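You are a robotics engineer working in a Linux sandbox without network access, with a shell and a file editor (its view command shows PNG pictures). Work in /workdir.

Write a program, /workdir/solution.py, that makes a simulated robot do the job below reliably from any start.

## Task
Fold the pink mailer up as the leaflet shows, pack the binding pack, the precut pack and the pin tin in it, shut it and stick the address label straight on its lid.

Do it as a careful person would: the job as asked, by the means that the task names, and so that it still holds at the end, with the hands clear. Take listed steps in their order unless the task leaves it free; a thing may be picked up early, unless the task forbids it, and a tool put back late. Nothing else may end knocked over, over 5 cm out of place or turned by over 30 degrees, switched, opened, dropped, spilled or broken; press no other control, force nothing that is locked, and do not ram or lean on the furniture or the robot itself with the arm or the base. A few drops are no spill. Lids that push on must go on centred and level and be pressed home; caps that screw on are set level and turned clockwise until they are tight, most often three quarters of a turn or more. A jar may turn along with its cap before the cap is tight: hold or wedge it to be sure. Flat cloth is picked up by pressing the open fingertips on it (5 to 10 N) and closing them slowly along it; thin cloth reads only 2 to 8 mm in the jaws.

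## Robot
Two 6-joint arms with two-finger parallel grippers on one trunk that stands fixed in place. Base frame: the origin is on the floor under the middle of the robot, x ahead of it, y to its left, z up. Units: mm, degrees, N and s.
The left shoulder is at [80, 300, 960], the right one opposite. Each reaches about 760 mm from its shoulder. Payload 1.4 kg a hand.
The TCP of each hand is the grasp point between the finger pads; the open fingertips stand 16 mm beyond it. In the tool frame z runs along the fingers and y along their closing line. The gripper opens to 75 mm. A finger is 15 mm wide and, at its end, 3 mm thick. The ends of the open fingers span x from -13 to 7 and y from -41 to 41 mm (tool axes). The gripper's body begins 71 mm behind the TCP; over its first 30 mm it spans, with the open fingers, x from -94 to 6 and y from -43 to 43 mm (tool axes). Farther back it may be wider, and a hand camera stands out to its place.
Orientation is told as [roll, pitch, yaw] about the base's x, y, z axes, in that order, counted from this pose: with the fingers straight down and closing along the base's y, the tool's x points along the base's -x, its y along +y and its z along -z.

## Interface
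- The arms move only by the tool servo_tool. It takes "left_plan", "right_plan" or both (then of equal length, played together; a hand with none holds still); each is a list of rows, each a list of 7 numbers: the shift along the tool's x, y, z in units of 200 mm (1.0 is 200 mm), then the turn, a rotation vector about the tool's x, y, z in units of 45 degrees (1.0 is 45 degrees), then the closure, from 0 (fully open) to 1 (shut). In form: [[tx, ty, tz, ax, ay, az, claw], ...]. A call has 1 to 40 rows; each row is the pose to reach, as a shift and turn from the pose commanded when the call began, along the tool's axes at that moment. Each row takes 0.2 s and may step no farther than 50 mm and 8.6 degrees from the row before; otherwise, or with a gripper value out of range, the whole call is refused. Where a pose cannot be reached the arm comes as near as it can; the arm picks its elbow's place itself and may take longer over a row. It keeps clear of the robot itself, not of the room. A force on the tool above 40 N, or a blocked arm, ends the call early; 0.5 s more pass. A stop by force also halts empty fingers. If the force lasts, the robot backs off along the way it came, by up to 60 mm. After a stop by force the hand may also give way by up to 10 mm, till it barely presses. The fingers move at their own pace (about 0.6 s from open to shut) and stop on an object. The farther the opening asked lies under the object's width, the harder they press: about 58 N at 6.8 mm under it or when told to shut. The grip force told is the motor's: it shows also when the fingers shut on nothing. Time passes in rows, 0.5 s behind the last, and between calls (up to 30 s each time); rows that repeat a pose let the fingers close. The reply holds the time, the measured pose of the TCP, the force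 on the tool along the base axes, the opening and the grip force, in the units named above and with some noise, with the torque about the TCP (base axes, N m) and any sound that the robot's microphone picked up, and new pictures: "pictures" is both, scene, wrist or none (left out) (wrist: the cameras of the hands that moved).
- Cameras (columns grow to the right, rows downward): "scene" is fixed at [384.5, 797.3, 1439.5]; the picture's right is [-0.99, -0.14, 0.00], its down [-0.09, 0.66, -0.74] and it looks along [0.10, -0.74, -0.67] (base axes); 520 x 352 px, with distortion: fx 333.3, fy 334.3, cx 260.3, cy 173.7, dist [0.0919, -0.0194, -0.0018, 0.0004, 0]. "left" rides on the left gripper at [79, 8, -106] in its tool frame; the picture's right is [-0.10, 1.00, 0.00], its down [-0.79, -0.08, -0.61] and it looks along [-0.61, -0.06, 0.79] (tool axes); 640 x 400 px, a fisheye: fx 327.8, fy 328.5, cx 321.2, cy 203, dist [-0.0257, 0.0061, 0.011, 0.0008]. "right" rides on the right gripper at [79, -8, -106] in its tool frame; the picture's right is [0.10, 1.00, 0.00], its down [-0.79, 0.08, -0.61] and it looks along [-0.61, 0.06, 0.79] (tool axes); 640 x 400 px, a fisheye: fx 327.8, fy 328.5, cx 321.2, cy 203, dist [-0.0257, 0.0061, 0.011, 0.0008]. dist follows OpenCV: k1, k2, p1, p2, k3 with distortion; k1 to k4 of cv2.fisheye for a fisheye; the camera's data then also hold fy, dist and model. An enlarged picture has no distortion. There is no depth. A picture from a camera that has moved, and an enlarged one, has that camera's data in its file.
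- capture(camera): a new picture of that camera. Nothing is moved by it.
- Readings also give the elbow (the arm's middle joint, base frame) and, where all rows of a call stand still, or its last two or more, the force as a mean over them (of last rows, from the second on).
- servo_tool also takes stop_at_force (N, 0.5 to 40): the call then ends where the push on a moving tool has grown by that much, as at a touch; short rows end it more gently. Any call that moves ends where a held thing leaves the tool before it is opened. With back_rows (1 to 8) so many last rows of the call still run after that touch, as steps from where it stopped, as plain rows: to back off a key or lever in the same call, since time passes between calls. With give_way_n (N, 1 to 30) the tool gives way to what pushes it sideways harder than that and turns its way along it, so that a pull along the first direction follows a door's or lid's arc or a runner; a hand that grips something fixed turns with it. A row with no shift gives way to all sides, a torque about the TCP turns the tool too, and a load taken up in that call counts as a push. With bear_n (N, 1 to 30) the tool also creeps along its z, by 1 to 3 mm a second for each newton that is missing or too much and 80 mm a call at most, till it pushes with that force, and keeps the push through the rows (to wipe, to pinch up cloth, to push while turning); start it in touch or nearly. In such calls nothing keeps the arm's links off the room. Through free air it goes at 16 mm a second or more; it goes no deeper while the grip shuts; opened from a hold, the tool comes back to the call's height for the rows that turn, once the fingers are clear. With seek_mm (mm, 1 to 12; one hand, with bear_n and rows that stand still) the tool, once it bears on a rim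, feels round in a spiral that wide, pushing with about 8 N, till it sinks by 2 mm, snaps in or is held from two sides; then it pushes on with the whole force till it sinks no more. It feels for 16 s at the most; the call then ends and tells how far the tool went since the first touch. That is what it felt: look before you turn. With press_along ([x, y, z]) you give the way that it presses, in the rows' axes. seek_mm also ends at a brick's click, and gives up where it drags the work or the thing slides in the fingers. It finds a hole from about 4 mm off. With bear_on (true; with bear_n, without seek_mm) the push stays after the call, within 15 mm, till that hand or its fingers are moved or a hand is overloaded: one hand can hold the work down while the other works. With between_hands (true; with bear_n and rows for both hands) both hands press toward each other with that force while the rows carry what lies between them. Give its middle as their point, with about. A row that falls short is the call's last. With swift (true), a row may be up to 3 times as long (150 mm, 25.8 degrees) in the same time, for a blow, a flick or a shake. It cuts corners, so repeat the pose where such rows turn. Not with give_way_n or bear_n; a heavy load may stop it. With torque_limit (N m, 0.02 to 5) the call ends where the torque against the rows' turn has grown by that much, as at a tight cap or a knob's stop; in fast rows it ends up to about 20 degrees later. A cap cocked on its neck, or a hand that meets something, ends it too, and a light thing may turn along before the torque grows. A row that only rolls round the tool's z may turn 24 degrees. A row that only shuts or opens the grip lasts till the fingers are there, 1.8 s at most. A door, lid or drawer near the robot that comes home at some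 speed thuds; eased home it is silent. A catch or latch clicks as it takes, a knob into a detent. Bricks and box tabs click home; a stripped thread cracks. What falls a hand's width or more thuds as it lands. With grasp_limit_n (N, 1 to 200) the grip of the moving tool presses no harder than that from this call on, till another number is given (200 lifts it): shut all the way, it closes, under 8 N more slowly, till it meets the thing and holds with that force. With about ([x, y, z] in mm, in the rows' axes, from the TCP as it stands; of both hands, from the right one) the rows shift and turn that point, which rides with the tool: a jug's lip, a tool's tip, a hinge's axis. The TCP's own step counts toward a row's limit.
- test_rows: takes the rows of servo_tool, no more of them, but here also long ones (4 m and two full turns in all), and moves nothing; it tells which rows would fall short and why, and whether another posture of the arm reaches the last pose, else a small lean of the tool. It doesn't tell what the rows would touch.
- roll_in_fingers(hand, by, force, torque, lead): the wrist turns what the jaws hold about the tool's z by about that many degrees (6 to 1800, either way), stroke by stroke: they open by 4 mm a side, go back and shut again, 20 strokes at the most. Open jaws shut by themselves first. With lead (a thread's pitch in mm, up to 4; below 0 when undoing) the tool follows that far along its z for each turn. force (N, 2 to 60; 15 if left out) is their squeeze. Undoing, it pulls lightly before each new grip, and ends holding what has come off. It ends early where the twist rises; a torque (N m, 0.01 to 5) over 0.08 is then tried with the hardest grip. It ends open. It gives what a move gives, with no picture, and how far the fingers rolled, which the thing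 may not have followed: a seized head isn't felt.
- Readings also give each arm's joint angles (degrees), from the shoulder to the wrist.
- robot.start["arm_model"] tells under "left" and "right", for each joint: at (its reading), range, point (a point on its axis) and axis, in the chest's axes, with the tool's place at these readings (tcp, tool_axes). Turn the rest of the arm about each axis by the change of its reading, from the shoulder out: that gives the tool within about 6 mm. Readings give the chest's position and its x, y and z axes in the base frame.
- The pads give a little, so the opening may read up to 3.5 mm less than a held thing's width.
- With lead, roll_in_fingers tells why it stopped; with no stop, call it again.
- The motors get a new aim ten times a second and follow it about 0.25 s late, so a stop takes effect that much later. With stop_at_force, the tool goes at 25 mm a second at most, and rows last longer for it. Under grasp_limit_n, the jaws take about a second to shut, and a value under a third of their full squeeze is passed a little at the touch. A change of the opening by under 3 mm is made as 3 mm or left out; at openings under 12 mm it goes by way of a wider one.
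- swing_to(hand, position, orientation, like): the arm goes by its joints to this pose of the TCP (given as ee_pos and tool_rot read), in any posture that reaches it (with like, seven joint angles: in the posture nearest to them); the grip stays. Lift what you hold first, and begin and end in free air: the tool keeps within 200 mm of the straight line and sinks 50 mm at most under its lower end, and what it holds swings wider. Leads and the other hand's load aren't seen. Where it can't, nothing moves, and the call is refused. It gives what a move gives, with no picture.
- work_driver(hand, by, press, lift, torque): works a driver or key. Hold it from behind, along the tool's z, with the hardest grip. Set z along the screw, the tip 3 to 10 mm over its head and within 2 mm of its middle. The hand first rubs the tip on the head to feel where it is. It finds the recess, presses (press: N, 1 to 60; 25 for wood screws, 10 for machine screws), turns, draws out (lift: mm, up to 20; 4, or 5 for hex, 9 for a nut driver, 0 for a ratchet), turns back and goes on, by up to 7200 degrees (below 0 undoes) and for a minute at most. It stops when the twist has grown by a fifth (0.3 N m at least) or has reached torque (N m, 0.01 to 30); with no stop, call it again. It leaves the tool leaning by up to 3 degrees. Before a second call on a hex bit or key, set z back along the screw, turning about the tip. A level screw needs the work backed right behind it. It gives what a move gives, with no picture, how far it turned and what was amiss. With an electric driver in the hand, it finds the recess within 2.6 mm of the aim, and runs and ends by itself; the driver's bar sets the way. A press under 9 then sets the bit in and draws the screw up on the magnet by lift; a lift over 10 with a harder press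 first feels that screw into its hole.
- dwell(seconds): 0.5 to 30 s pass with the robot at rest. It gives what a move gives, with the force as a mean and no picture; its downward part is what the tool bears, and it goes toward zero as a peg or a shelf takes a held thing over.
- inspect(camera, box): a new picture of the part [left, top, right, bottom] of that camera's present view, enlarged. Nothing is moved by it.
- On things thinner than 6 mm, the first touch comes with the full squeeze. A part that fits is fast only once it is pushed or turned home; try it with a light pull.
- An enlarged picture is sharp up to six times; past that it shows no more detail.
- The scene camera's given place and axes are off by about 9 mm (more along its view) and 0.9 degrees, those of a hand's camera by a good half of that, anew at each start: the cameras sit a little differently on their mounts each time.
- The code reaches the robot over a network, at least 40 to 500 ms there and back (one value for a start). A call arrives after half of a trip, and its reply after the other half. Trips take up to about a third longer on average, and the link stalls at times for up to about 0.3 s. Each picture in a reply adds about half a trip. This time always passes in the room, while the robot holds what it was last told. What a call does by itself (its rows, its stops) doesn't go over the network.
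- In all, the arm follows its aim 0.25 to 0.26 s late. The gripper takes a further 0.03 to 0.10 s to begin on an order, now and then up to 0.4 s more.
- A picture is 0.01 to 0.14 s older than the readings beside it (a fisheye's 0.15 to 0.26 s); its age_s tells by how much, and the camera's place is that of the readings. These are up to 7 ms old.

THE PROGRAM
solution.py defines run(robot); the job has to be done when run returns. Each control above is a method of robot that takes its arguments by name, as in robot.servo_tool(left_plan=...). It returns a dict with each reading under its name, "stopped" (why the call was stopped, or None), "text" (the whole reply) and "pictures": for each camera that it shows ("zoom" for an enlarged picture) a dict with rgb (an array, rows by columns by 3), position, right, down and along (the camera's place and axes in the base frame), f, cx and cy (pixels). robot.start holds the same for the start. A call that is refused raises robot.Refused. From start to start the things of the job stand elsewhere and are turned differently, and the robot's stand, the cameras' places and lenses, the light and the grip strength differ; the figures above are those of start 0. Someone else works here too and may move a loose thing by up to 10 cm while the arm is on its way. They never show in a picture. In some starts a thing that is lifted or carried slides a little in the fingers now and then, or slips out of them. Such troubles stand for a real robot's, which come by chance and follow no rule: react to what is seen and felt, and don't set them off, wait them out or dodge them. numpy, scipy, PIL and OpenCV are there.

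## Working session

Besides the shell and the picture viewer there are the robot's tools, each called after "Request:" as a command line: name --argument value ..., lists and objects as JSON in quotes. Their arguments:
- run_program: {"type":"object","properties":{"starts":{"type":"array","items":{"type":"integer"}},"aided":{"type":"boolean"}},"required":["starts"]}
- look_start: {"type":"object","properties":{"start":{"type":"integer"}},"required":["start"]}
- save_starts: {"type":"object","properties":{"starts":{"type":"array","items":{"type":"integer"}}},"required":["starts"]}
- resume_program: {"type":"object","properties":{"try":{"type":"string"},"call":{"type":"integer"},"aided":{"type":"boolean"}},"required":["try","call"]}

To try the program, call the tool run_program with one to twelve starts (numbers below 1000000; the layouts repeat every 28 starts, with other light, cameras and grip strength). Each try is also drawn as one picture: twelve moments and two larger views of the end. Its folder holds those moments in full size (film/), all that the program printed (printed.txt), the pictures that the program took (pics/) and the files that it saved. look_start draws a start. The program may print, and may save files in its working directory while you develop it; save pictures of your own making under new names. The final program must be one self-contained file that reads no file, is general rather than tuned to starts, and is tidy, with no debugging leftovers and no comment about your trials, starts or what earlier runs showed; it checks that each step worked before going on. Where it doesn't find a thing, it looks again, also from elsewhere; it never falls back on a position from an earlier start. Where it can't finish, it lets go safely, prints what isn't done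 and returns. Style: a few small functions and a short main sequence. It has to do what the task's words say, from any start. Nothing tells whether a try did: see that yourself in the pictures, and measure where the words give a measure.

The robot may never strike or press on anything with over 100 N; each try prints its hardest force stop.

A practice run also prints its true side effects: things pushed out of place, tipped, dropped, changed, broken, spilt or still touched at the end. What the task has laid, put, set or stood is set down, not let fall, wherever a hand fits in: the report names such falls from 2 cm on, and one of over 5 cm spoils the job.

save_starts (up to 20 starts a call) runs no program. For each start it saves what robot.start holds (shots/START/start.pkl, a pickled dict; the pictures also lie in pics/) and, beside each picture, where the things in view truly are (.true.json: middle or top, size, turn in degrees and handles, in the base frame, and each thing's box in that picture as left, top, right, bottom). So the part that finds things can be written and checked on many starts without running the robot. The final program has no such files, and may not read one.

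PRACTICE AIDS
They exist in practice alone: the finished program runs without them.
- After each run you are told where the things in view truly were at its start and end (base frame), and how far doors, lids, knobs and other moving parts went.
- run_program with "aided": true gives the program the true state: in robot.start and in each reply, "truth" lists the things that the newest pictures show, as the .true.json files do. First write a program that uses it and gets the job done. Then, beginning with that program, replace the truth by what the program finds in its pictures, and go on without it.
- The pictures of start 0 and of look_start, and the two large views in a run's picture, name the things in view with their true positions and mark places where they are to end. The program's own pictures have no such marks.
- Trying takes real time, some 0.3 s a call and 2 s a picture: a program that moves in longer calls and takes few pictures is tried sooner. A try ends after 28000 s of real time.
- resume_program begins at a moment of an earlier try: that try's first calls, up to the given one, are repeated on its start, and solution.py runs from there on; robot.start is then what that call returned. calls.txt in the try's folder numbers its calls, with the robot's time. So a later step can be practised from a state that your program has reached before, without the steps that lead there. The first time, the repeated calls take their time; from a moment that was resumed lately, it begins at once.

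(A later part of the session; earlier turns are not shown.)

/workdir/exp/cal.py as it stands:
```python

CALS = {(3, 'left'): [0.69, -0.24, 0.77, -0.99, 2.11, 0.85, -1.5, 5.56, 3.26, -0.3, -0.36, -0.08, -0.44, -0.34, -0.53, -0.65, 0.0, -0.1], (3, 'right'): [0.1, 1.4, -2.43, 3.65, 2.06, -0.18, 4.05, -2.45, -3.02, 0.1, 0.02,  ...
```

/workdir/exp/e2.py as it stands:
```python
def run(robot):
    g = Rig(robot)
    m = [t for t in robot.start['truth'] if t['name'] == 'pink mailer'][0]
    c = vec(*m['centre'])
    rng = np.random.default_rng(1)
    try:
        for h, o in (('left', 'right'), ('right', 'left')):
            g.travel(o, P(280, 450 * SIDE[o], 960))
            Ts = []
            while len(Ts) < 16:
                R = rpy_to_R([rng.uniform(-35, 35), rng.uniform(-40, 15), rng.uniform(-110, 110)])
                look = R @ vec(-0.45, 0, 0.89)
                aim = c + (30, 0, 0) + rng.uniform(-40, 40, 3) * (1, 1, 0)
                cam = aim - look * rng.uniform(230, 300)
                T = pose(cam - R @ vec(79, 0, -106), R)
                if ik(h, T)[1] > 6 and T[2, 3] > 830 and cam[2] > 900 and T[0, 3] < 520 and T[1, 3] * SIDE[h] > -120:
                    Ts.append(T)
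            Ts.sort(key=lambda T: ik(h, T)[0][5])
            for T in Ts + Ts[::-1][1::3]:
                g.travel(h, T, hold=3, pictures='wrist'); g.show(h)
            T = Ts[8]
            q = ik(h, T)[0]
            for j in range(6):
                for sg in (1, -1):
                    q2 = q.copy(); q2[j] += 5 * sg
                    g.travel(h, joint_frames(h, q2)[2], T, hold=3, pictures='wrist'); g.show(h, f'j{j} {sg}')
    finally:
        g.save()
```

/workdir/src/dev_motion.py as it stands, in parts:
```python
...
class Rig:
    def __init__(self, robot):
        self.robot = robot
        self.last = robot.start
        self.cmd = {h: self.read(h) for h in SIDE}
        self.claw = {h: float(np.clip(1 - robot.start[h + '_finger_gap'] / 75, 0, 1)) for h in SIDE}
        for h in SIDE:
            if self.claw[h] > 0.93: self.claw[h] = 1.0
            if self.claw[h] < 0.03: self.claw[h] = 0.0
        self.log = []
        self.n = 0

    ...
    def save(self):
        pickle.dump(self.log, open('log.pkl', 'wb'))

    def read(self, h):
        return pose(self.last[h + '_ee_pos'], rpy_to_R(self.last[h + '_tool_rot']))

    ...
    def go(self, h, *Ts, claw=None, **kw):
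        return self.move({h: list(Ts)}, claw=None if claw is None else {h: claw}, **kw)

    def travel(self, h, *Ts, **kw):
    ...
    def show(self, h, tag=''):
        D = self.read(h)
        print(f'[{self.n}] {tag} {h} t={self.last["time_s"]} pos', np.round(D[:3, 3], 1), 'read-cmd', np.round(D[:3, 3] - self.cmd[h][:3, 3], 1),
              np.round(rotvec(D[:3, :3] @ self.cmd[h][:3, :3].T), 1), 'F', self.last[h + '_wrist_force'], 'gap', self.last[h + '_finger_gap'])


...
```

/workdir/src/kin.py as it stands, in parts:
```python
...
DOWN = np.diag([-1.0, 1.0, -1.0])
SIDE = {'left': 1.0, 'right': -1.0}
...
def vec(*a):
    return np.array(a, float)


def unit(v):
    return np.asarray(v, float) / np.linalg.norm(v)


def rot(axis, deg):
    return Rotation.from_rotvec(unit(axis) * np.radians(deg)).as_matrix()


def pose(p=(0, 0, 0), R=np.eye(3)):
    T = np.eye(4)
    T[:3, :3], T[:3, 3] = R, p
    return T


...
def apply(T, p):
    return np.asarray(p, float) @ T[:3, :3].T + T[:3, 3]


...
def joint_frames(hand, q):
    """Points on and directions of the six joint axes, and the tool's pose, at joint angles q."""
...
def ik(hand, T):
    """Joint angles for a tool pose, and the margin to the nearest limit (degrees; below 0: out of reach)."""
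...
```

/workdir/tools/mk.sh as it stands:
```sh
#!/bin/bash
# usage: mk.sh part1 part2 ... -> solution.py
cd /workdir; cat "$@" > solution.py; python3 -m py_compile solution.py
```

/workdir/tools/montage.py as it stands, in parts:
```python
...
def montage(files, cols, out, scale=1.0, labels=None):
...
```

View /workdir/view/a.png

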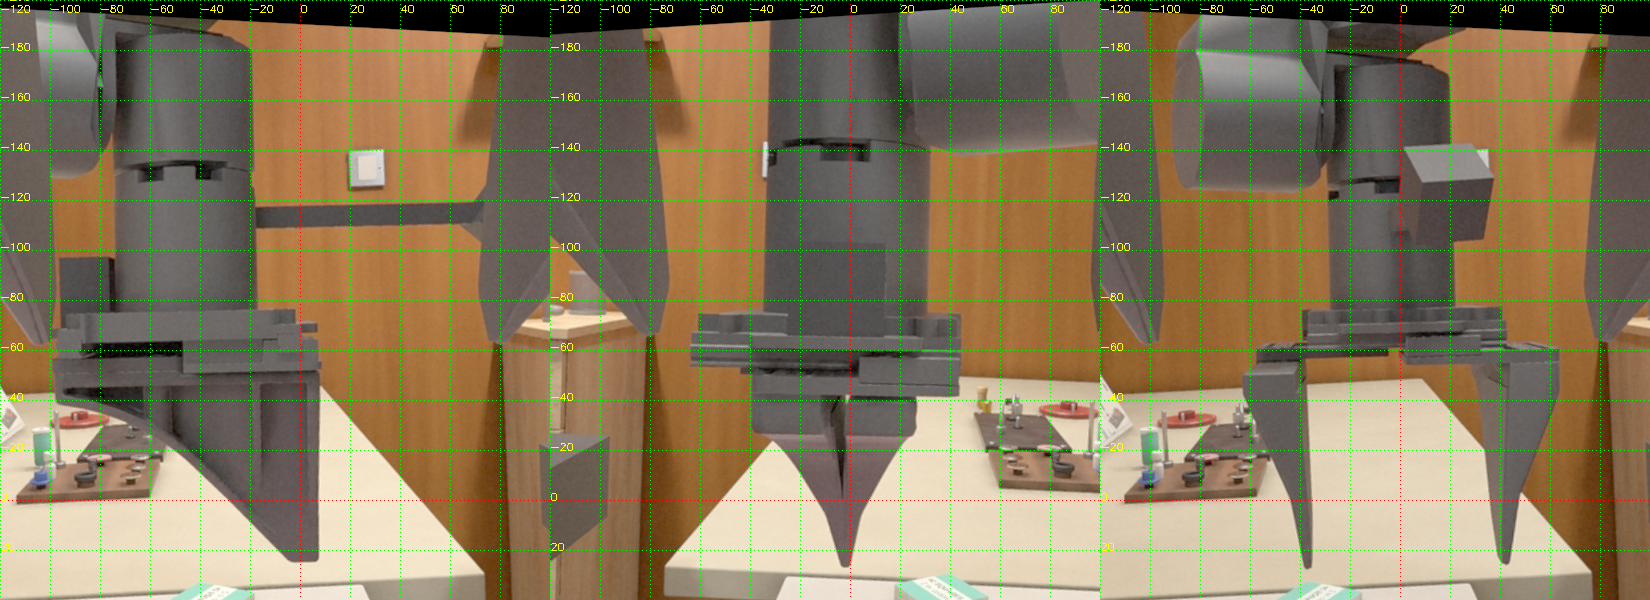

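```bash
cd /workdir
cat > src/dev2.py <<'E'

exec(open('/workdir/exp/cal.py').read())
Q0 = vec(35, 35, 90, 45, 90, 0)
TIP = vec(1, 0, 16)
UP = vec(0, 0, 1)
np.set_printoptions(precision=1, suppress=True, linewidth=200)
LOGF = open('out.txt', 'w')
def say(*a):
    print(*a, file=LOGF, flush=True)

def axes(z, x=None, y=None):
    z = unit(z)
    if x is None:
        x = np.cross(y, z)
    x = unit(x - (np.asarray(x, float) @ z) * z)
    return np.column_stack([x, np.cross(z, x), z])

def lean(az, tilt, roll=0):
    """Fingers lean by tilt towards azimuth az; roll 0: camera under/behind, 180: camera on top."""
    return rot(UP, az) @ rot((0, 1, 0), -tilt) @ rot(UP, roll) @ DOWN

def at(p, R, point=TIP):
    return pose(np.asarray(p, float) - R @ point, R)

class Rig2(Rig):
    def __init__(self, robot, start):
        Rig.__init__(self, robot)
        self.cal = {h: np.array(CALS[start, h]) for h in SIDE}
        self.parts = {}
        self.note(robot.start)
    def note(self, r):
        for t in r.get('truth') or []:
            self.parts[t['name'].replace('pink mailer ', '')] = t
    def call(self, name, **kw):
        r = Rig.call(self, name, **kw)
        self.note(r)
        return r
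    def dq(self, h, q):
        x = self.cal[h]
        return x[:6] + x[12:18] * np.radians(q - Q0)
    def rd(self, h, T):
        q, m = ik(h, T)
        if m < -4: say('  UNREACH', h, q, m)
        return joint_frames(h, q - self.dq(h, q - self.dq(h, q)))[2]
    def true(self, h, T=None):
        q = ik(h, self.read(h) if T is None else T)[0]
        return joint_frames(h, q + self.dq(h, q))[2]
    def tgo(self, h, *Ts, **kw):
        return self.go(h, *[self.rd(h, T) for T in Ts], **kw)
    def ttravel(self, h, *Ts, **kw):
        return self.travel(h, *[self.rd(h, T) for T in Ts], **kw)
    def tip(self, h, point=TIP):
        return apply(self.true(h), point)
    def rep(self, h, tag='', point=TIP):
        say(f'[{self.n}] {tag} {h} tip', self.tip(h, point), 'aim', apply(self.true(h, self.cmd[h]), point), 'F', self.last[h + '_wrist_force'], 'gap', self.last[h + '_finger_gap'],
            [k + ':' + str(self.last[k]) for k in self.last if 'sound' in k or 'hear' in k])
    def angles(self, r, tag=''):
        T = r.get('truth') or []
        m = [(t['centre'], t['yaw'], t['tilt']) for t in T if t['name'] == 'pink mailer']
        say(f'[{self.n}] {tag}', m, {t['name'][12:]: t['now'] for t in T if 'now' in t and abs(t['now']) > 0})
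    def look(self, tag='', box=None, cam='scene'):
        r = self.call('inspect', camera=cam, box=box) if box else self.call('capture', camera=cam)
        self.angles(r, tag)
        return r
    def M(self):
        m = self.parts['pink mailer']
        return pose((m['centre'][0], m['centre'][1], 740), rot(UP, m['yaw']))
E
cat > exp/e4.py <<'E'

def run(robot):
    g = Rig2(robot, 19)
    B = [170, 130, 370, 290]
    try:
        M = g.M(); W = lambda *p: apply(M, p)
        g.ttravel('left', at(W(-260, 0, 100), lean(-90, 20, 180)), claw=1)
        R = lean(45, 20, 0)
        g.ttravel('right', at(W(40, 0, 80), R), claw=1)
        g.tgo('right', at(W(40, 0, 15), R)); g.rep('right')
        for z in (10, 5, 2, 0, -3, -6, -10, -15, -20):
            g.tgo('right', at(W(40, 0, z), R), hold=2); g.rep('right', z)
        g.look('held', B)
        R = lean(-90, 20, 180)
        edge = vec(7, 0, 16)
        g.tgo('left', at(W(-235, 0, 20), R, edge))
        for z in (10, 5, 2, 0, -3, -6):
            g.tgo('left', at(W(-235, 0, z), R, edge), hold=2); g.rep('left', z, edge)
        for u in (-228, -222, -216, -210, -204):
            g.tgo('left', at(W(u, 0, -4), R, edge), hold=2); g.rep('left', u, edge)
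        g.look('pushed', B)
        g.look('pushed', [240, 170, 400, 330], 'left')
        for u, z in ((-204, 4), (-202, 12), (-198, 25), (-185, 40)):
            g.tgo('left', at(W(u, 0, z), R, edge), step=2, hold=2); g.rep('left', u, edge)
            g.look('lift', B)
    finally:
        g.save()
E
cat > tools/x.sh <<'E'
#!/bin/bash
cd /workdir; tools/mk.sh src/kin.py src/cam.py src/dev_motion.py src/dev2.py "$@"
E
cat > tools/o.sh <<'E'
#!/bin/bash
# show out.txt of the last run and build the montage
cd /workdir; R=$(ls -dt runs/* | head -1); cat $R/out.txt; rm -f view/a.png; python3 tools/lp.py $R "$@"
E
chmod +x tools/*.sh; tools/x.sh exp/e4.py
```

```text
(no output)
```

Request:
run_program --starts '[19]' --aided true

```text
start 19: the program ran to its end; ended at 46 s after 35 calls; force stops 0; side effects: swap box is still touched; picture: runs/008_start19/film.png
truly, at the start (base frame, mm): pink mailer middle [411.0, 90.0, 741.0], turned -89.0 degrees; binding pack middle [485.0, -311.0, 748.0], turned 176.0 degrees; pink mailer inside top [415.0, 90.0, 742.0], turned -89.0 degrees; precut pack middle [427.0, 412.0, 748.0], turned -58.0 degrees; pin tin middle [625.0, 305.0, 748.0], turned 48.0 degrees; address label middle [595.0, -123.0, 815.0], turned -109.0 degrees; pink mailer left front ear middle [321.0, 205.0, 741.0], turned to -0.0 degrees (shut 90.0, open 0.0); pink mailer right front ear middle [324.0, -28.0, 741.0], turned to -0.0 degrees (shut 90.0, open 0.0); pink mailer left outer wall middle [409.0, 214.0, 741.0], turned to -0.0 degrees (shut 90.0, open 0.0); pink mailer left wall top middle [409.0, 247.0, 741.0], turned to 0.0 degrees (shut 90.0, open 0.0); pink mailer right wall top middle [413.0, -68.0, 741.0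], turned to 0.0 degrees (shut 90.0, open 0.0); pink mailer right inner wall middle [413.0, -101.0, 741.0], turned to 0.0 degrees (shut 90.0, open 0.0); pink mailer front wall middle [321.0, 88.0, 741.0], turned to 0.0 degrees (shut 90.0, open 0.0); pink mailer right outer wall middle [412.0, -35.0, 741.0], turned to -0.0 degrees (shut 90.0, open 0.0); pink mailer left inner wall middle [408.0, 280.0, 741.0], turned to 0.0 degrees (shut 90.0, open 0.0); pink mailer left back ear middle [497.0, 208.0, 741.0], turned to 0.0 degrees (shut 90.0, open 0.0)
truly, at the end (base frame, mm): pink mailer middle [411.0, 90.0, 741.0], turned -89.0 degrees; binding pack middle [485.0, -311.0, 748.0], turned 176.0 degrees; pink mailer inside top [415.0, 90.0, 742.0], turned -89.0 degrees; precut pack middle [427.0, 412.0, 748.0], turned -58.0 degrees; pin tin middle [625.0, 305.0, 748.0], turned 48.0 degrees; address label middle [595.0, -123.0, 815.0], turned -109.0 degrees; pink mailer left inner wall middle [408.0, 280.0, 741.0], turned to -0.0 degrees (shut 90.0, open 0.0); pink mailer left wall top middle [409.0, 248.0, 741.0], turned to -0.0 degrees (shut 90.0, open 0.0); pink mailer right outer wall middle [412.0, -35.0, 741.0], turned to 0.0 degrees (shut 90.0, open 0.0); pink mailer left outer wall middle [409.0, 214.0, 741.0], turned to 0.0 degrees (shut 90.0, open 0.0); pink mailer back wall middle [500.0, 91.0, 741.0], turned to 0.0 degrees (shut 90.0, open 0.0); pink mailer front wall middle [322.0, 89.0, 741.0], turned to 0.0 degrees (shut 90.0, open 0.0); pink mailer right wall top middle [413.0, -68.0, 741.0], turned to -0.0 degrees (shut 90.0, open 0.0); pink mailer right back ear middle [500.0, -26.0, 741.0], turned to 0.0 degrees (shut 90.0, open 0.0); pink mailer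 right front ear middle [324.0, -28.0, 741.0], turned to 0.0 degrees (shut 90.0, open 0.0); pink mailer left front ear middle [321.0, 206.0, 741.0], turned to 0.0 degrees (shut 90.0, open 0.0)
truly, parts that move: pink mailer left front ear turns from 90 (shut) to 0 (open) degrees: -0 at the start, -0 to -0 on the way, 0 at the end; pink mailer right front ear turns from 90 (shut) to 0 (open) degrees: -0 at the start, -0 to -0 on the way, 0 at the end; pink mailer left outer wall turns from 90 (shut) to 0 (open) degrees: -0 at the start, -0 to -0 on the way, 0 at the end; pink mailer left wall top turns from 90 (shut) to 0 (open) degrees: 0 at the start, 0 to 0 on the way, -0 at the end; pink mailer right wall top turns from 90 (shut) to 0 (open) degrees: 0 at the start, 0 to 0 on the way, -0 at the end; pink mailer right inner wall turns from 90 (shut) to 0 (open) degrees: 0 at the start, 0 to 0 on the way, -0 at the end; pink mailer front wall turns from 90 (shut) to 0 (open) degrees: 0 at the start, 0 to 0 on the way, 0 at the end; pink mailer right outer wall turns from 90 (shut) to 0 (open) degrees: -0 at the start, -0 to -0 on the way, 0 at the end
```

```bash
cd /workdir; tools/o.sh 4 0.7
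```

```text
[3]  right tip [414.   49.7 757.8] aim [411.7  50.  755. ] F [-3.6, -4.0, 0.5] gap 0.0 []
[4] 10 right tip [414.5  50.3 754. ] aim [411.7  50.  750. ] F [0.2, -0.6, 0.9] gap 0.0 []
[5] 5 right tip [414.4  50.5 749.6] aim [411.7  50.  745. ] F [0.7, 0.5, 0.9] gap 0.0 []
[6] 2 right tip [414.6  50.8 746.1] aim [411.7  50.  742. ] F [-0.4, 0.2, 1.2] gap 0.0 []
[7] 0 right tip [414.7  51.1 745.7] aim [411.7  50.  740. ] F [0.9, 0.9, 2.3] gap 0.0 []
[8] -3 right tip [414.4  51.  745.3] aim [411.7  50.  737. ] F [1.0, -0.5, 2.7] gap 0.0 []
[9] -6 right tip [414.6  50.8 745.2] aim [411.7  50.  734. ] F [1.0, -0.1, 4.6] gap 0.0 []
[10] -10 right tip [414.5  50.9 745.1] aim [411.7  50.  730. ] F [-0.4, -1.1, 6.3] gap 0.0 []
[11] -15 right tip [414.6  50.7 744.9] aim [411.7  50.  725. ] F [-0.6, -0.2, 8.5] gap 0.0 []
[12] -20 right tip [414.6  51.  744.9] aim [411.7  50.  720. ] F [-1.9, -2.3, 9.5] gap 0.0 []
[13] held [([411.0, 90.0, 741.0], -89.0, 0)] {}
[15] 10 left tip [406.7 326.4 752.2] aim [406.9 325.  749.9] F [0.0, 0.1, -0.2] gap 0.0 []
[16] 5 left tip [406.7 326.2 746.9] aim [406.9 325.  744.9] F [-0.4, -0.8, 1.1] gap 0.0 []
[17] 2 left tip [407.  326.4 746.4] aim [406.9 325.  741.9] F [-1.8, -0.1, 3.4] gap 0.0 []
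[18] 0 left tip [407.  326.3 746.4] aim [406.9 325.  739.9] F [-2.1, 0.4, 3.9] gap 0.0 []
[19] -3 left tip [407.2 326.4 746.3] aim [406.9 325.  736.9] F [-1.6, -0.1, 4.6] gap 0.0 []
[20] -6 left tip [407.4 326.2 746.1] aim [406.9 325.  733.9] F [-2.5, 0.3, 5.7] gap 0.0 []
[21] -228 left tip [407.6 325.7 746.2] aim [407.1 318.  735.9] F [-1.1, 5.9, 5.7] gap 0.0 []
[22] -222 left tip [408.2 325.2 746. ] aim [407.2 312.  735.9] F [-1.1, 7.0, 7.4] gap 0.0 []
[23] -216 left tip [408.5 324.4 746.1] aim [407.3 306.  735.9] F [-2.4, 7.8, 8.2] gap 0.0 []
[24] -210 left tip [409.5 322.8 745.6] aim [407.4 300.  735.9] F [-2.3, 9.5, 9.1] gap 0.0 []
[25] -204 left tip [414.4 303.4 746. ] aim [407.5 294.  735.9] F [-0.2, 2.7, 6.9] gap 0.0 []
[26] pushed [([411.0, 90.0, 741.0], -89.0, 0)] {}
[27] pushed [([411.0, 90.0, 741.0], -89.0, 0)] {}
[28] -204 left tip [413.7 303.  746.4] aim [407.5 294.  743.9] F [1.6, 3.0, 2.9] gap 0.0 []
[29] lift [([411.0, 90.0, 741.0], -89.0, 0)] {}
[30] -202 left tip [407.5 294.6 748.2] aim [407.5 292.  751.9] F [1.8, 1.0, -0.8] gap 0.0 []
[31] lift [([411.0, 90.0, 741.0], -89.0, 0)] {}
[32] -198 left tip [406.6 290.8 760.3] aim [407.6 288.  764.9] F [-0.1, 1.1, -0.7] gap 0.0 []
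[33] lift [([411.0, 90.0, 741.0], -89.0, 0)] {}
[34] -185 left tip [406.6 277.4 776. ] aim [407.8 275.  779.9] F [0.8, 0.0, -0.3] gap 0.0 []
[35] lift [([411.0, 90.0, 741.0], -89.0, 0)] {}
7 (1648, 560)
```

View /workdir/view/a.png

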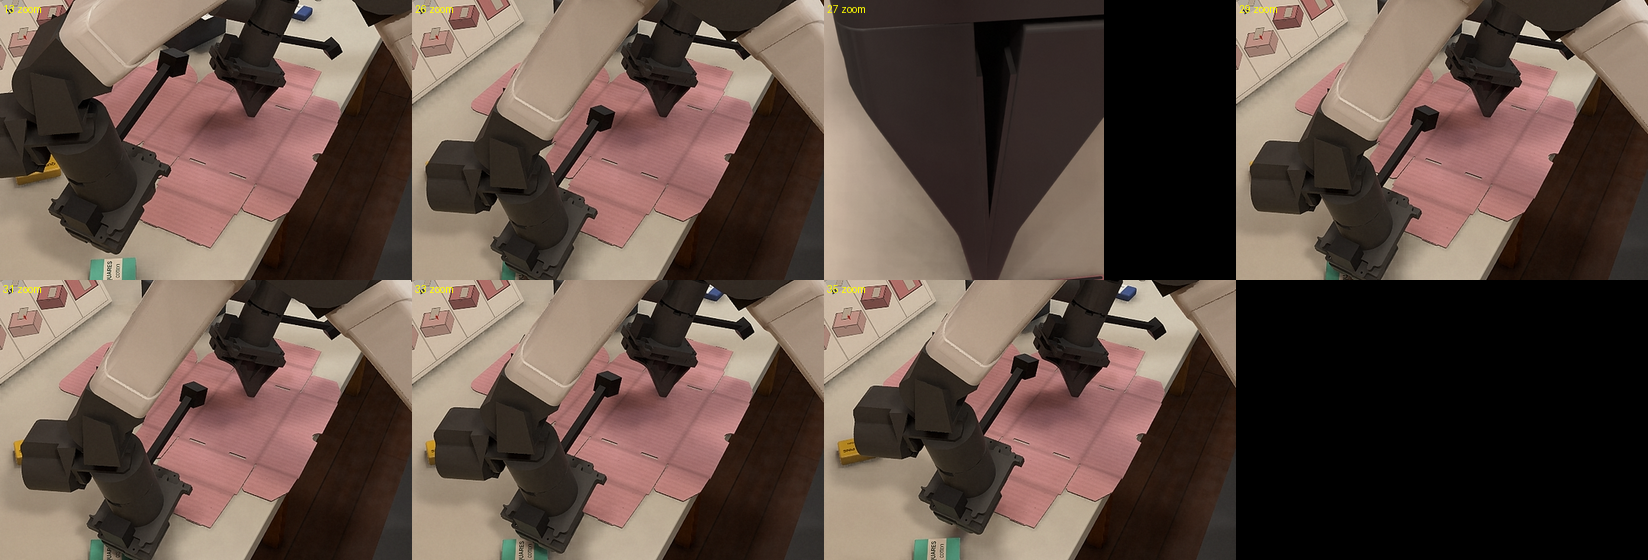

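```bash
cd /workdir
sed -i 's/^TIP = vec(1, 0, 16)/TIP = vec(1, 0, 18)/' src/dev2.py
cat > exp/e5.py <<'E'

def run(robot):
    g = Rig2(robot, 19)
    B = [170, 130, 370, 290]
    try:
        M = g.M(); W = lambda *p: apply(M, p)
        g.ttravel('left', at(W(-260, 0, 100), lean(-90, 20, 90)), claw=0)
        R = lean(45, 20, 0)
        g.ttravel('right', at(W(60, 0, 80), R), claw=1)
        g.tgo('right', at(W(60, 0, 15), R), at(W(60, 0, -25), R), step=10); g.rep('right')
        for tilt in (15, 30):
            R = lean(-90, tilt, 90)
            edge = vec(1, 37.5, 18)
            if (R @ edge)[2] > (R @ (edge * (1, -1, 1)))[2]: edge[1] *= -1
            g.tgo('left', at(W(-232, 0, 50), R, edge), at(W(-232, 0, 15), R, edge))
            for z in (5, 0, -2):
                g.tgo('left', at(W(-232, 0, z), R, edge), hold=2); g.rep('left', z, edge)
            for u in (-224, -218, -212, -206):
                g.tgo('left', at(W(u, 0, -2), R, edge), hold=2); g.rep('left', u, edge)
            g.look('pushed', [180, 80, 340, 240] if edge[1] < 0 else [340, 80, 500, 240], 'left')
            for u, z in ((-206, 8), (-204, 16), (-198, 25), (-185, 40)):
                g.tgo('left', at(W(u, 0, z), R, edge), step=2, hold=2); g.rep('left', u, edge)
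                g.look('lift', None, 'left')
            g.tgo('left', at(W(-250, 0, 40), R, edge), step=10, hold=2)
            g.look('off', B)
    finally:
        g.save()
E
tools/x.sh exp/e5.py
```

```text
(no output)
```

Request:
run_program --starts '[19]' --aided true

```text
start 19: the program ran to its end; ended at 57 s after 41 calls; force stops 0; side effects: swap box is still touched; picture: runs/009_start19/film.png
truly, at the start (base frame, mm): pink mailer middle [411.0, 90.0, 741.0], turned -89.0 degrees; binding pack middle [485.0, -311.0, 748.0], turned 176.0 degrees; pink mailer inside top [415.0, 90.0, 742.0], turned -89.0 degrees; precut pack middle [427.0, 412.0, 748.0], turned -58.0 degrees; pin tin middle [625.0, 305.0, 748.0], turned 48.0 degrees; address label middle [595.0, -123.0, 815.0], turned -109.0 degrees; pink mailer left front ear middle [321.0, 205.0, 741.0], turned to -0.0 degrees (shut 90.0, open 0.0); pink mailer right front ear middle [324.0, -28.0, 741.0], turned to -0.0 degrees (shut 90.0, open 0.0); pink mailer left outer wall middle [409.0, 214.0, 741.0], turned to -0.0 degrees (shut 90.0, open 0.0); pink mailer left wall top middle [409.0, 247.0, 741.0], turned to 0.0 degrees (shut 90.0, open 0.0); pink mailer right wall top middle [413.0, -68.0, 741.0], turned to 0.0 degrees (shut 90.0, open 0.0); pink mailer right inner wall middle [413.0, -101.0, 741.0], turned to 0.0 degrees (shut 90.0, open 0.0); pink mailer front wall middle [321.0, 88.0, 741.0], turned to 0.0 degrees (shut 90.0, open 0.0); pink mailer right outer wall middle [412.0, -35.0, 741.0], turned to -0.0 degrees (shut 90.0, open 0.0); pink mailer left inner wall middle [408.0, 280.0, 741.0], turned to 0.0 degrees (shut 90.0, open 0.0); pink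 mailer left back ear middle [497.0, 208.0, 741.0], turned to 0.0 degrees (shut 90.0, open 0.0)
truly, at the end (base frame, mm): pink mailer middle [411.0, 90.0, 741.0], turned -89.0 degrees; binding pack middle [485.0, -311.0, 748.0], turned 176.0 degrees; pink mailer inside top [415.0, 90.0, 742.0], turned -89.0 degrees; precut pack middle [427.0, 412.0, 748.0], turned -58.0 degrees; pin tin middle [625.0, 305.0, 748.0], turned 48.0 degrees; address label middle [595.0, -123.0, 815.0], turned -109.0 degrees; pink mailer right outer wall middle [413.0, -34.0, 741.0], turned to 0.0 degrees (shut 90.0, open 0.0); pink mailer left inner wall middle [409.0, 281.0, 741.0], turned to 0.0 degrees (shut 90.0, open 0.0); pink mailer right wall top middle [413.0, -68.0, 741.0], turned to -0.0 degrees (shut 90.0, open 0.0); pink mailer right front ear middle [325.0, -28.0, 741.0], turned to 0.0 degrees (shut 90.0, open 0.0); pink mailer left wall top middle [409.0, 248.0, 741.0], turned to -0.0 degrees (shut 90.0, open 0.0); pink mailer right back ear middle [501.0, -26.0, 741.0], turned to 0.0 degrees (shut 90.0, open 0.0); pink mailer front wall middle [322.0, 89.0, 741.0], turned to 0.0 degrees (shut 90.0, open 0.0); pink mailer back wall middle [501.0, 91.0, 741.0], turned to 0.0 degrees (shut 90.0, open 0.0); pink mailer right inner wall middle [414.0, -100.0, 741.0], turned to -0.0 degrees (shut 90.0, open 0.0); pink mailer left outer wall middle [410.0, 215.0, 741.0], turned to 0.0 degrees (shut 90.0, open 0.0)
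truly, parts that move: pink mailer left front ear turns from 90 (shut) to 0 (open) degrees: -0 at the start, -0 to -0 on the way, 0 at the end; pink mailer right front ear turns from 90 (shut) to 0 (open) degrees: -0 at the start, -0 to -0 on the way, 0 at the end; pink mailer left outer wall turns from 90 (shut) to 0 (open) degrees: -0 at the start, -0 to 2.9 on the way, 0 at the end; pink mailer left wall top turns from 90 (shut) to 0 (open) degrees: 0 at the start, 0 to 3 on the way, -0 at the end; pink mailer right wall top turns from 90 (shut) to 0 (open) degrees: 0 at the start, 0 to 0 on the way, -0 at the end; pink mailer right inner wall turns from 90 (shut) to 0 (open) degrees: 0 at the start, 0 to 0 on the way, -0 at the end; pink mailer front wall turns from 90 (shut) to 0 (open) degrees: 0 at the start, 0 to 0 on the way, 0 at the end; pink mailer right outer wall turns from 90 (shut) to 0 (open) degrees: -0 at the start, -0 to -0 on the way, 0 at the end
```

```bash
cd /workdir; tools/o.sh 4 0.7
```

```text
[3]  right tip [413.3  31.2 742.3] aim [412.1  30.  715. ] F [-4.9, -4.4, 11.9] gap 0.0 []
[5] 5 left tip [407.9 321.7 748.4] aim [407.  322.  744.9] F [0.3, 1.1, 1.1] gap 74.9 []
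[6] 0 left tip [408.1 321.1 742.5] aim [407.  322.  739.9] F [0.7, 0.3, 0.6] gap 74.9 []
[7] -2 left tip [408.4 321.  741.3] aim [407.  322.  737.9] F [-0.8, -0.3, 0.5] gap 74.9 []
[8] -224 left tip [408.7 316.1 740.3] aim [407.1 314.  737.9] F [2.2, 1.9, 0.7] gap 74.9 []
[9] -218 left tip [408.8 314.2 740.2] aim [407.2 308.  737.9] F [0.6, 2.4, 1.3] gap 74.9 []
[10] -212 left tip [408.8 308.5 740.5] aim [407.4 302.  737.9] F [0.4, 1.0, 0.4] gap 74.9 []
[11] -206 left tip [408.6 306.1 740.2] aim [407.5 296.  737.9] F [2.0, 3.1, 2.0] gap 74.9 []
[12] pushed [([411.0, 90.0, 741.0], -89.0, 0)] {}
[13] -206 left tip [408.2 306.4 744.5] aim [407.5 296.  747.9] F [0.7, 2.4, -0.7] gap 74.9 []
[14] lift [([411.0, 90.0, 741.0], -89.0, 0)] {'left inner wall': 0.2, 'left wall top': 0.4, 'left outer wall': 1.5}
[15] -204 left tip [408.5 305.3 752.9] aim [407.5 294.  755.9] F [0.7, 2.8, 0.2] gap 74.9 []
[16] lift [([411.0, 90.0, 741.0], -89.0, 0)] {'left inner wall': 2.8, 'left wall top': 3.0, 'left outer wall': 2.9}
[17] -198 left tip [408.1 293.1 761.2] aim [407.6 288.  764.9] F [0.8, -0.1, -0.7] gap 74.9 []
[18] lift [([411.0, 90.0, 741.0], -89.0, 0)] {'left wall top': 0.1, 'left inner wall': 0.2}
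[19] -185 left tip [406.7 279.  775.6] aim [407.8 275.  779.9] F [0.1, 0.6, -1.3] gap 74.9 []
[20] lift [([411.0, 90.0, 741.0], -89.0, 0)] {'left wall top': 0.1, 'left inner wall': 0.2}
[22] off [([411.0, 90.0, 741.0], -89.0, 0)] {'left inner wall': 0.2, 'left wall top': 0.1}
[24] 5 left tip [407.3 321.6 747.7] aim [407.  322.  744.9] F [-0.2, 0.2, 0.9] gap 74.9 []
[25] 0 left tip [407.4 321.8 742.1] aim [407.  322.  739.9] F [-0.4, -0.2, 0.7] gap 74.9 []
[26] -2 left tip [407.5 321.7 741.3] aim [407.  322.  737.9] F [0.8, -1.2, 1.1] gap 74.9 []
[27] -224 left tip [407.9 319.5 741.1] aim [407.1 314.  737.9] F [1.4, 3.2, 1.8] gap 74.9 []
[28] -218 left tip [408.4 318.1 741. ] aim [407.2 308.  737.9] F [1.8, 3.8, 3.0] gap 74.9 []
[29] -212 left tip [409.1 314.1 741.4] aim [407.3 302.  737.9] F [1.4, 3.6, 2.2] gap 74.9 []
[30] -206 left tip [409.9 309.  741. ] aim [407.5 296.  737.9] F [1.2, 3.5, 2.4] gap 74.9 []
[31] pushed [([411.0, 90.0, 741.0], -89.0, 0)] {'left inner wall': 0.2, 'left wall top': 0.1}
[32] -206 left tip [407.2 303.4 743.4] aim [407.5 296.  747.9] F [1.5, 1.6, 0.1] gap 74.9 []
[33] lift [([411.0, 90.0, 741.0], -89.0, 0)] {'left inner wall': 0.1}
[34] -204 left tip [405.6 297.9 751.2] aim [407.5 294.  755.9] F [-0.4, 0.5, 0.2] gap 74.9 []
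[35] lift [([411.0, 90.0, 741.0], -89.0, 0)] {}
[36] -198 left tip [405.7 291.5 759.7] aim [407.6 288.  764.9] F [0.3, 0.4, -0.8] gap 74.9 []
[37] lift [([411.0, 90.0, 741.0], -89.0, 0)] {}
[38] -185 left tip [406.1 278.4 775.6] aim [407.8 275.  779.9] F [0.3, 0.8, -0.9] gap 74.9 []
[39] lift [([411.0, 90.0, 741.0], -89.0, 0)] {}
[41] off [([411.0, 90.0, 741.0], -89.0, 0)] {}
12 (1792, 840)
```

View /workdir/view/a.png

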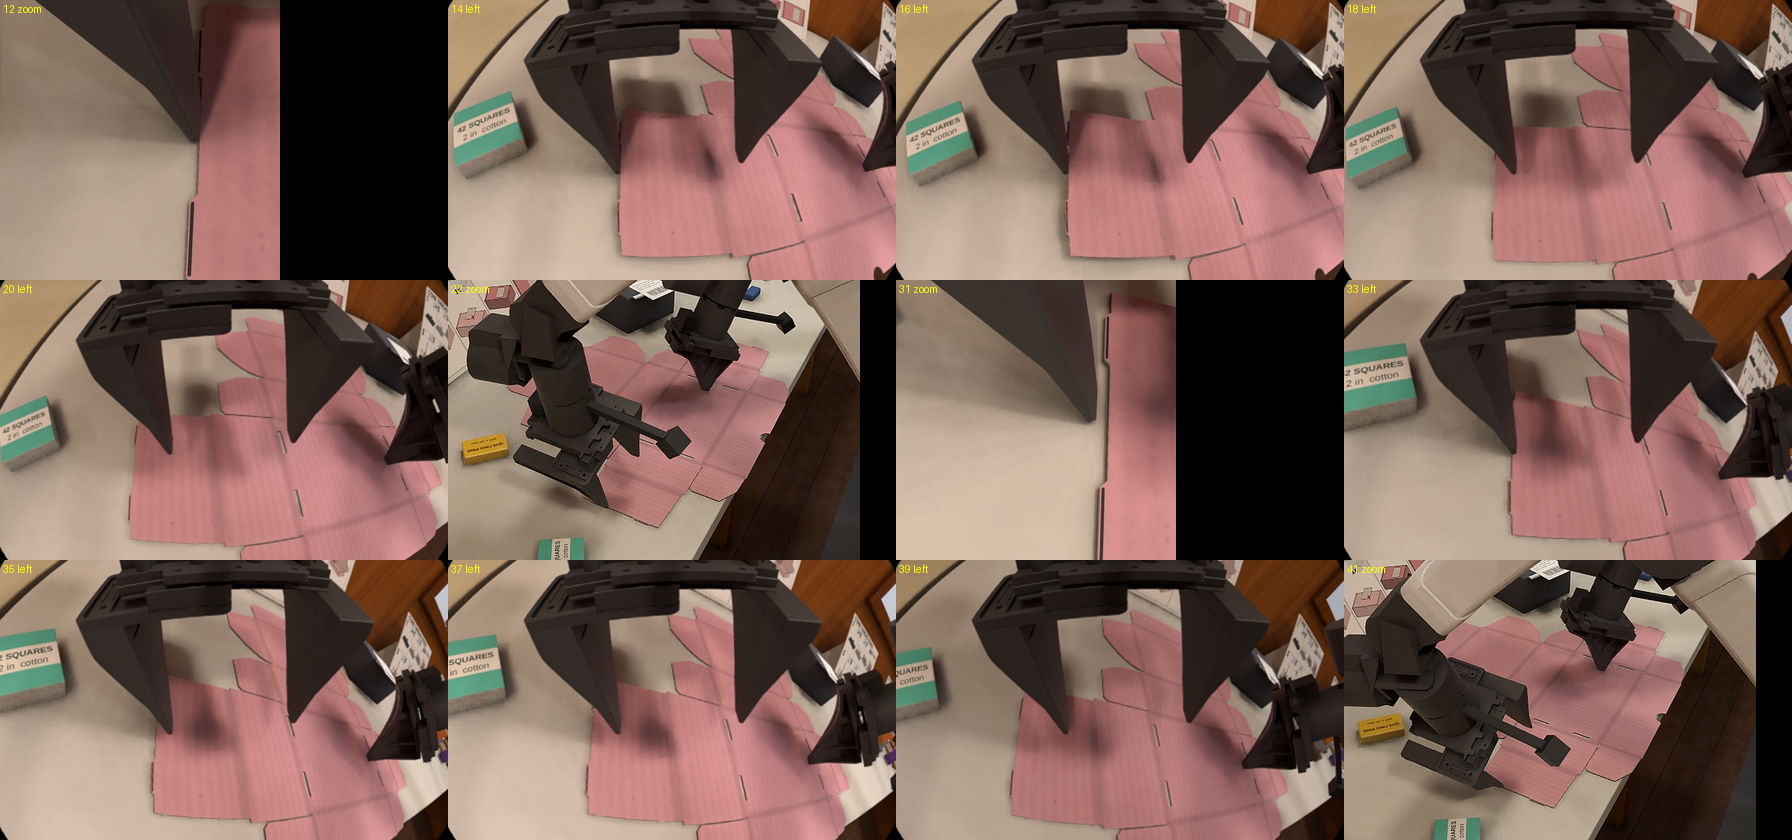

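```bash
cd /workdir; cat > exp/e6.py <<'E'

def low_edge(R):
    e = vec(1, 37.5, 18)
    return e * (1, -1, 1) if (R @ e)[2] > (R @ (e * (1, -1, 1)))[2] else e

def run(robot):
    g = Rig2(robot, 19)
    B = [170, 130, 370, 290]
    try:
        M = g.M(); W = lambda *p: apply(M, p)
        g.ttravel('left', at(W(-260, 0, 100), lean(-90, 20, 90)), claw=0)
        R = lean(45, 20, 0)
        g.ttravel('right', at(W(60, 20, 80), R), claw=1)
        g.tgo('right', at(W(60, 20, 15), R), at(W(60, 20, -25), R), step=10); g.rep('right')
        edge = low_edge(lean(-90, 20, 90))
        A = lambda u, z, t: at(W(u, 0, z), lean(-90, t, 90), edge)
        g.tgo('left', A(-229, 50, 6), A(-229, 15, 6))
        g.tgo('left', A(-229, -2, 6), A(-202, -2, 6), step=4, hold=1); g.rep('left', 'pushed', edge)
        g.tgo('left', A(-202, 8, 6), step=2, hold=1); g.rep('left', 'up', edge); g.look('', None, 'left')
        for t in (20, 35, 50, 60):
            g.tgo('left', A(-202, 9, t), step=10, turn=3, hold=1); g.rep('left', t, edge); g.look('', None, 'left')
        g.tgo('left', A(-185, 9, 60), step=3, hold=1); g.rep('left', 'in', edge); g.look('', None, 'left')
        g.tgo('left', A(-135, 9, 55), step=5, hold=1); g.rep('left', 'in', edge); g.look('', B)
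        for a in (45, 70, 90):
            p = (-93 - 45 * np.cos(np.radians(a)), 45 * np.sin(np.radians(a)))
            g.tgo('left', A(*p, 45), step=5, hold=1); g.rep('left', a, edge); g.look('', B)
            g.tgo('left', A(-170, 15, 55), step=10, hold=1); g.look('released', B)
        g.call('dwell', seconds=20); g.look('20 s', B)
    finally:
        g.save()
E
tools/x.sh exp/e6.py
```

```text
(no output)
```

Request:
run_program --starts '[19]' --aided true

```text
start 19: the program ran to its end; ended at 70 s after 33 calls; force stops 0; side effects: swap box is still touched; picture: runs/010_start19/film.png
truly, at the start (base frame, mm): pink mailer middle [411.0, 90.0, 741.0], turned -89.0 degrees; binding pack middle [485.0, -311.0, 748.0], turned 176.0 degrees; pink mailer inside top [415.0, 90.0, 742.0], turned -89.0 degrees; precut pack middle [427.0, 412.0, 748.0], turned -58.0 degrees; pin tin middle [625.0, 305.0, 748.0], turned 48.0 degrees; address label middle [595.0, -123.0, 815.0], turned -109.0 degrees; pink mailer left front ear middle [321.0, 205.0, 741.0], turned to -0.0 degrees (shut 90.0, open 0.0); pink mailer right front ear middle [324.0, -28.0, 741.0], turned to -0.0 degrees (shut 90.0, open 0.0); pink mailer left outer wall middle [409.0, 214.0, 741.0], turned to -0.0 degrees (shut 90.0, open 0.0); pink mailer left wall top middle [409.0, 247.0, 741.0], turned to 0.0 degrees (shut 90.0, open 0.0); pink mailer right wall top middle [413.0, -68.0, 741.0], turned to 0.0 degrees (shut 90.0, open 0.0); pink mailer right inner wall middle [413.0, -101.0, 741.0], turned to 0.0 degrees (shut 90.0, open 0.0); pink mailer front wall middle [321.0, 88.0, 741.0], turned to 0.0 degrees (shut 90.0, open 0.0); pink mailer right outer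 wall middle [412.0, -35.0, 741.0], turned to -0.0 degrees (shut 90.0, open 0.0); pink mailer left inner wall middle [408.0, 280.0, 741.0], turned to 0.0 degrees (shut 90.0, open 0.0); pink mailer left back ear middle [497.0, 208.0, 741.0], turned to 0.0 degrees (shut 90.0, open 0.0)
truly, at the end (base frame, mm): pink mailer middle [418.0, 63.0, 741.0], turned -85.0 degrees; binding pack middle [485.0, -311.0, 748.0], turned 176.0 degrees; pink mailer inside top [422.0, 64.0, 742.0], turned -85.0 degrees; precut pack middle [427.0, 412.0, 748.0], turned -58.0 degrees; address label middle [595.0, -123.0, 815.0], turned -109.0 degrees; pink mailer left inner wall middle [403.0, 253.0, 742.0], turned to 0.9 degrees (shut 90.0, open 0.0); pink mailer left wall top middle [405.0, 221.0, 741.0], turned to 0.9 degrees (shut 90.0, open 0.0); pink mailer right outer wall middle [428.0, -61.0, 741.0], turned to 0.0 degrees (shut 90.0, open 0.0); pink mailer left outer wall middle [408.0, 187.0, 741.0], turned to -0.0 degrees (shut 90.0, open 0.0); pink mailer back wall middle [507.0, 70.0, 741.0], turned to 0.0 degrees (shut 90.0, open 0.0); pink mailer right back ear middle [515.0, -46.0, 741.0], turned to 0.0 degrees (shut 90.0, open 0.0); pink mailer right wall top middle [430.0, -94.0, 741.0], turned to -0.0 degrees (shut 90.0, open 0.0); pink mailer front wall middle [329.0, 56.0, 741.0], turned to 0.0 degrees (shut 90.0, open 0.0); pink mailer left back ear middle [496.0, 187.0, 741.0], turned to 0.0 degrees (shut 90.0, open 0.0); pink mailer right front ear middle [339.0, -60.0, 741.0], turned to 0.0 degrees (shut 90.0, open 0.0); pink mailer left front ear middle [321.0, 173.0, 741.0], turned to 0.0 degrees (shut 90.0, open 0.0)
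truly, parts that move: pink mailer left front ear turns from 90 (shut) to 0 (open) degrees: -0 at the start, -0 to -0 on the way, 0 at the end; pink mailer right front ear turns from 90 (shut) to 0 (open) degrees: -0 at the start, -0 to -0 on the way, 0 at the end; pink mailer left outer wall turns from 90 (shut) to 0 (open) degrees: -0 at the start, -0 to 2.2 on the way, -0 at the end; pink mailer left wall top turns from 90 (shut) to 0 (open) degrees: 0 at the start, 0 to 4.7 on the way, 0.9 at the end; pink mailer right wall top turns from 90 (shut) to 0 (open) degrees: 0 at the start, 0 to 0 on the way, -0 at the end; pink mailer right inner wall turns from 90 (shut) to 0 (open) degrees: 0 at the start, 0 to 0 on the way, 0 at the end; pink mailer front wall turns from 90 (shut) to 0 (open) degrees: 0 at the start, 0 to 0 on the way, 0 at the end; pink mailer right outer wall turns from 90 (shut) to 0 (open) degrees: -0 at the start, -0 to -0 on the way, 0 at the end
```

```bash
cd /workdir; tools/o.sh 5 0.6
```

```text
[3]  right tip [433.8  30.4 742.5] aim [432.1  30.4 715. ] F [-3.5, -4.1, 10.6] gap 0.0 []
[5] pushed left tip [408.2 306.8 740.3] aim [407.5 292.  737.9] F [0.0, 4.1, 0.1] gap 74.9 []
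[6] up left tip [407.4 306.7 744. ] aim [407.5 292.  747.9] F [0.8, 3.5, -0.8] gap 74.9 []
[7]  [([411.0, 90.0, 741.0], -89.0, 0)] {'left wall top': 0.1, 'left outer wall': 1.5}
[8] 20 left tip [407.6 305.7 747.7] aim [407.5 292.  748.9] F [-1.7, 2.3, 0.8] gap 74.9 []
[9]  [([411.0, 90.0, 741.0], -89.0, 0)] {'left inner wall': 1.3, 'left wall top': 1.5, 'left outer wall': 2.2}
[10] 35 left tip [407.8 304.9 746.9] aim [407.5 292.  748.9] F [-0.3, 1.7, -0.1] gap 74.9 []
[11]  [([411.0, 90.0, 741.0], -89.0, 0)] {'left inner wall': 1.7, 'left wall top': 1.9, 'left outer wall': 1.2}
[12] 50 left tip [408.5 304.4 744.8] aim [407.5 292.  748.9] F [-1.8, 2.5, 0.4] gap 74.9 []
[13]  [([411.0, 90.0, 741.0], -89.0, 0)] {'left inner wall': 1.7, 'left wall top': 1.6, 'left outer wall': 0.1}
[14] 60 left tip [410.4 304.  744.4] aim [407.5 292.  748.9] F [-0.8, 3.5, 0.1] gap 74.9 []
[15]  [([411.0, 90.0, 741.0], -89.0, 0)] {'left inner wall': 0.9, 'left wall top': 0.7}
[16] in left tip [413.  299.6 743.9] aim [407.8 275.  748.9] F [0.8, 8.5, 1.7] gap 74.9 []
[17]  [([412.0, 87.0, 741.0], -89.0, 0)] {'left inner wall': 0.9, 'left wall top': 0.7}
[18] in left tip [412.2 275.7 742.9] aim [408.7 225.  748.9] F [-1.3, 15.3, 6.4] gap 74.9 []
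[19]  [([418.0, 64.0, 741.0], -86.0, 0)] {'left inner wall': 0.7, 'left wall top': 0.3}
[20] 45 left tip [410.4 274.  752.8] aim [408.9 214.8 771.8] F [-2.3, 13.1, 2.5] gap 74.9 []
[21]  [([417.0, 63.0, 741.0], -85.0, 0)] {'left inner wall': 6.0, 'left wall top': 4.7}
[23] released [([417.0, 63.0, 741.0], -85.0, 0)] {'left inner wall': 0.9, 'left wall top': 0.9}
[24] 70 left tip [407.9 198.1 780.1] aim [409.2 198.4 782.2] F [0.3, 1.8, -0.4] gap 74.9 []
[25]  [([418.0, 63.0, 741.0], -85.0, 0)] {'left wall top': 0.9, 'left inner wall': 0.9}
[27] released [([418.0, 63.0, 741.0], -85.0, 0)] {'left inner wall': 0.9, 'left wall top': 0.9}
[28] 90 left tip [408.  183.  782.7] aim [409.4 183.  784.9] F [0.8, 0.1, -1.1] gap 74.9 []
[29]  [([418.0, 63.0, 741.0], -85.0, 0)] {'left wall top': 0.9, 'left inner wall': 0.9}
[31] released [([418.0, 63.0, 741.0], -85.0, 0)] {'left inner wall': 0.9, 'left wall top': 0.9}
[33] 20 s [([418.0, 63.0, 741.0], -85.0, 0)] {'left inner wall': 0.9, 'left wall top': 0.9}
14 (1920, 720)
```

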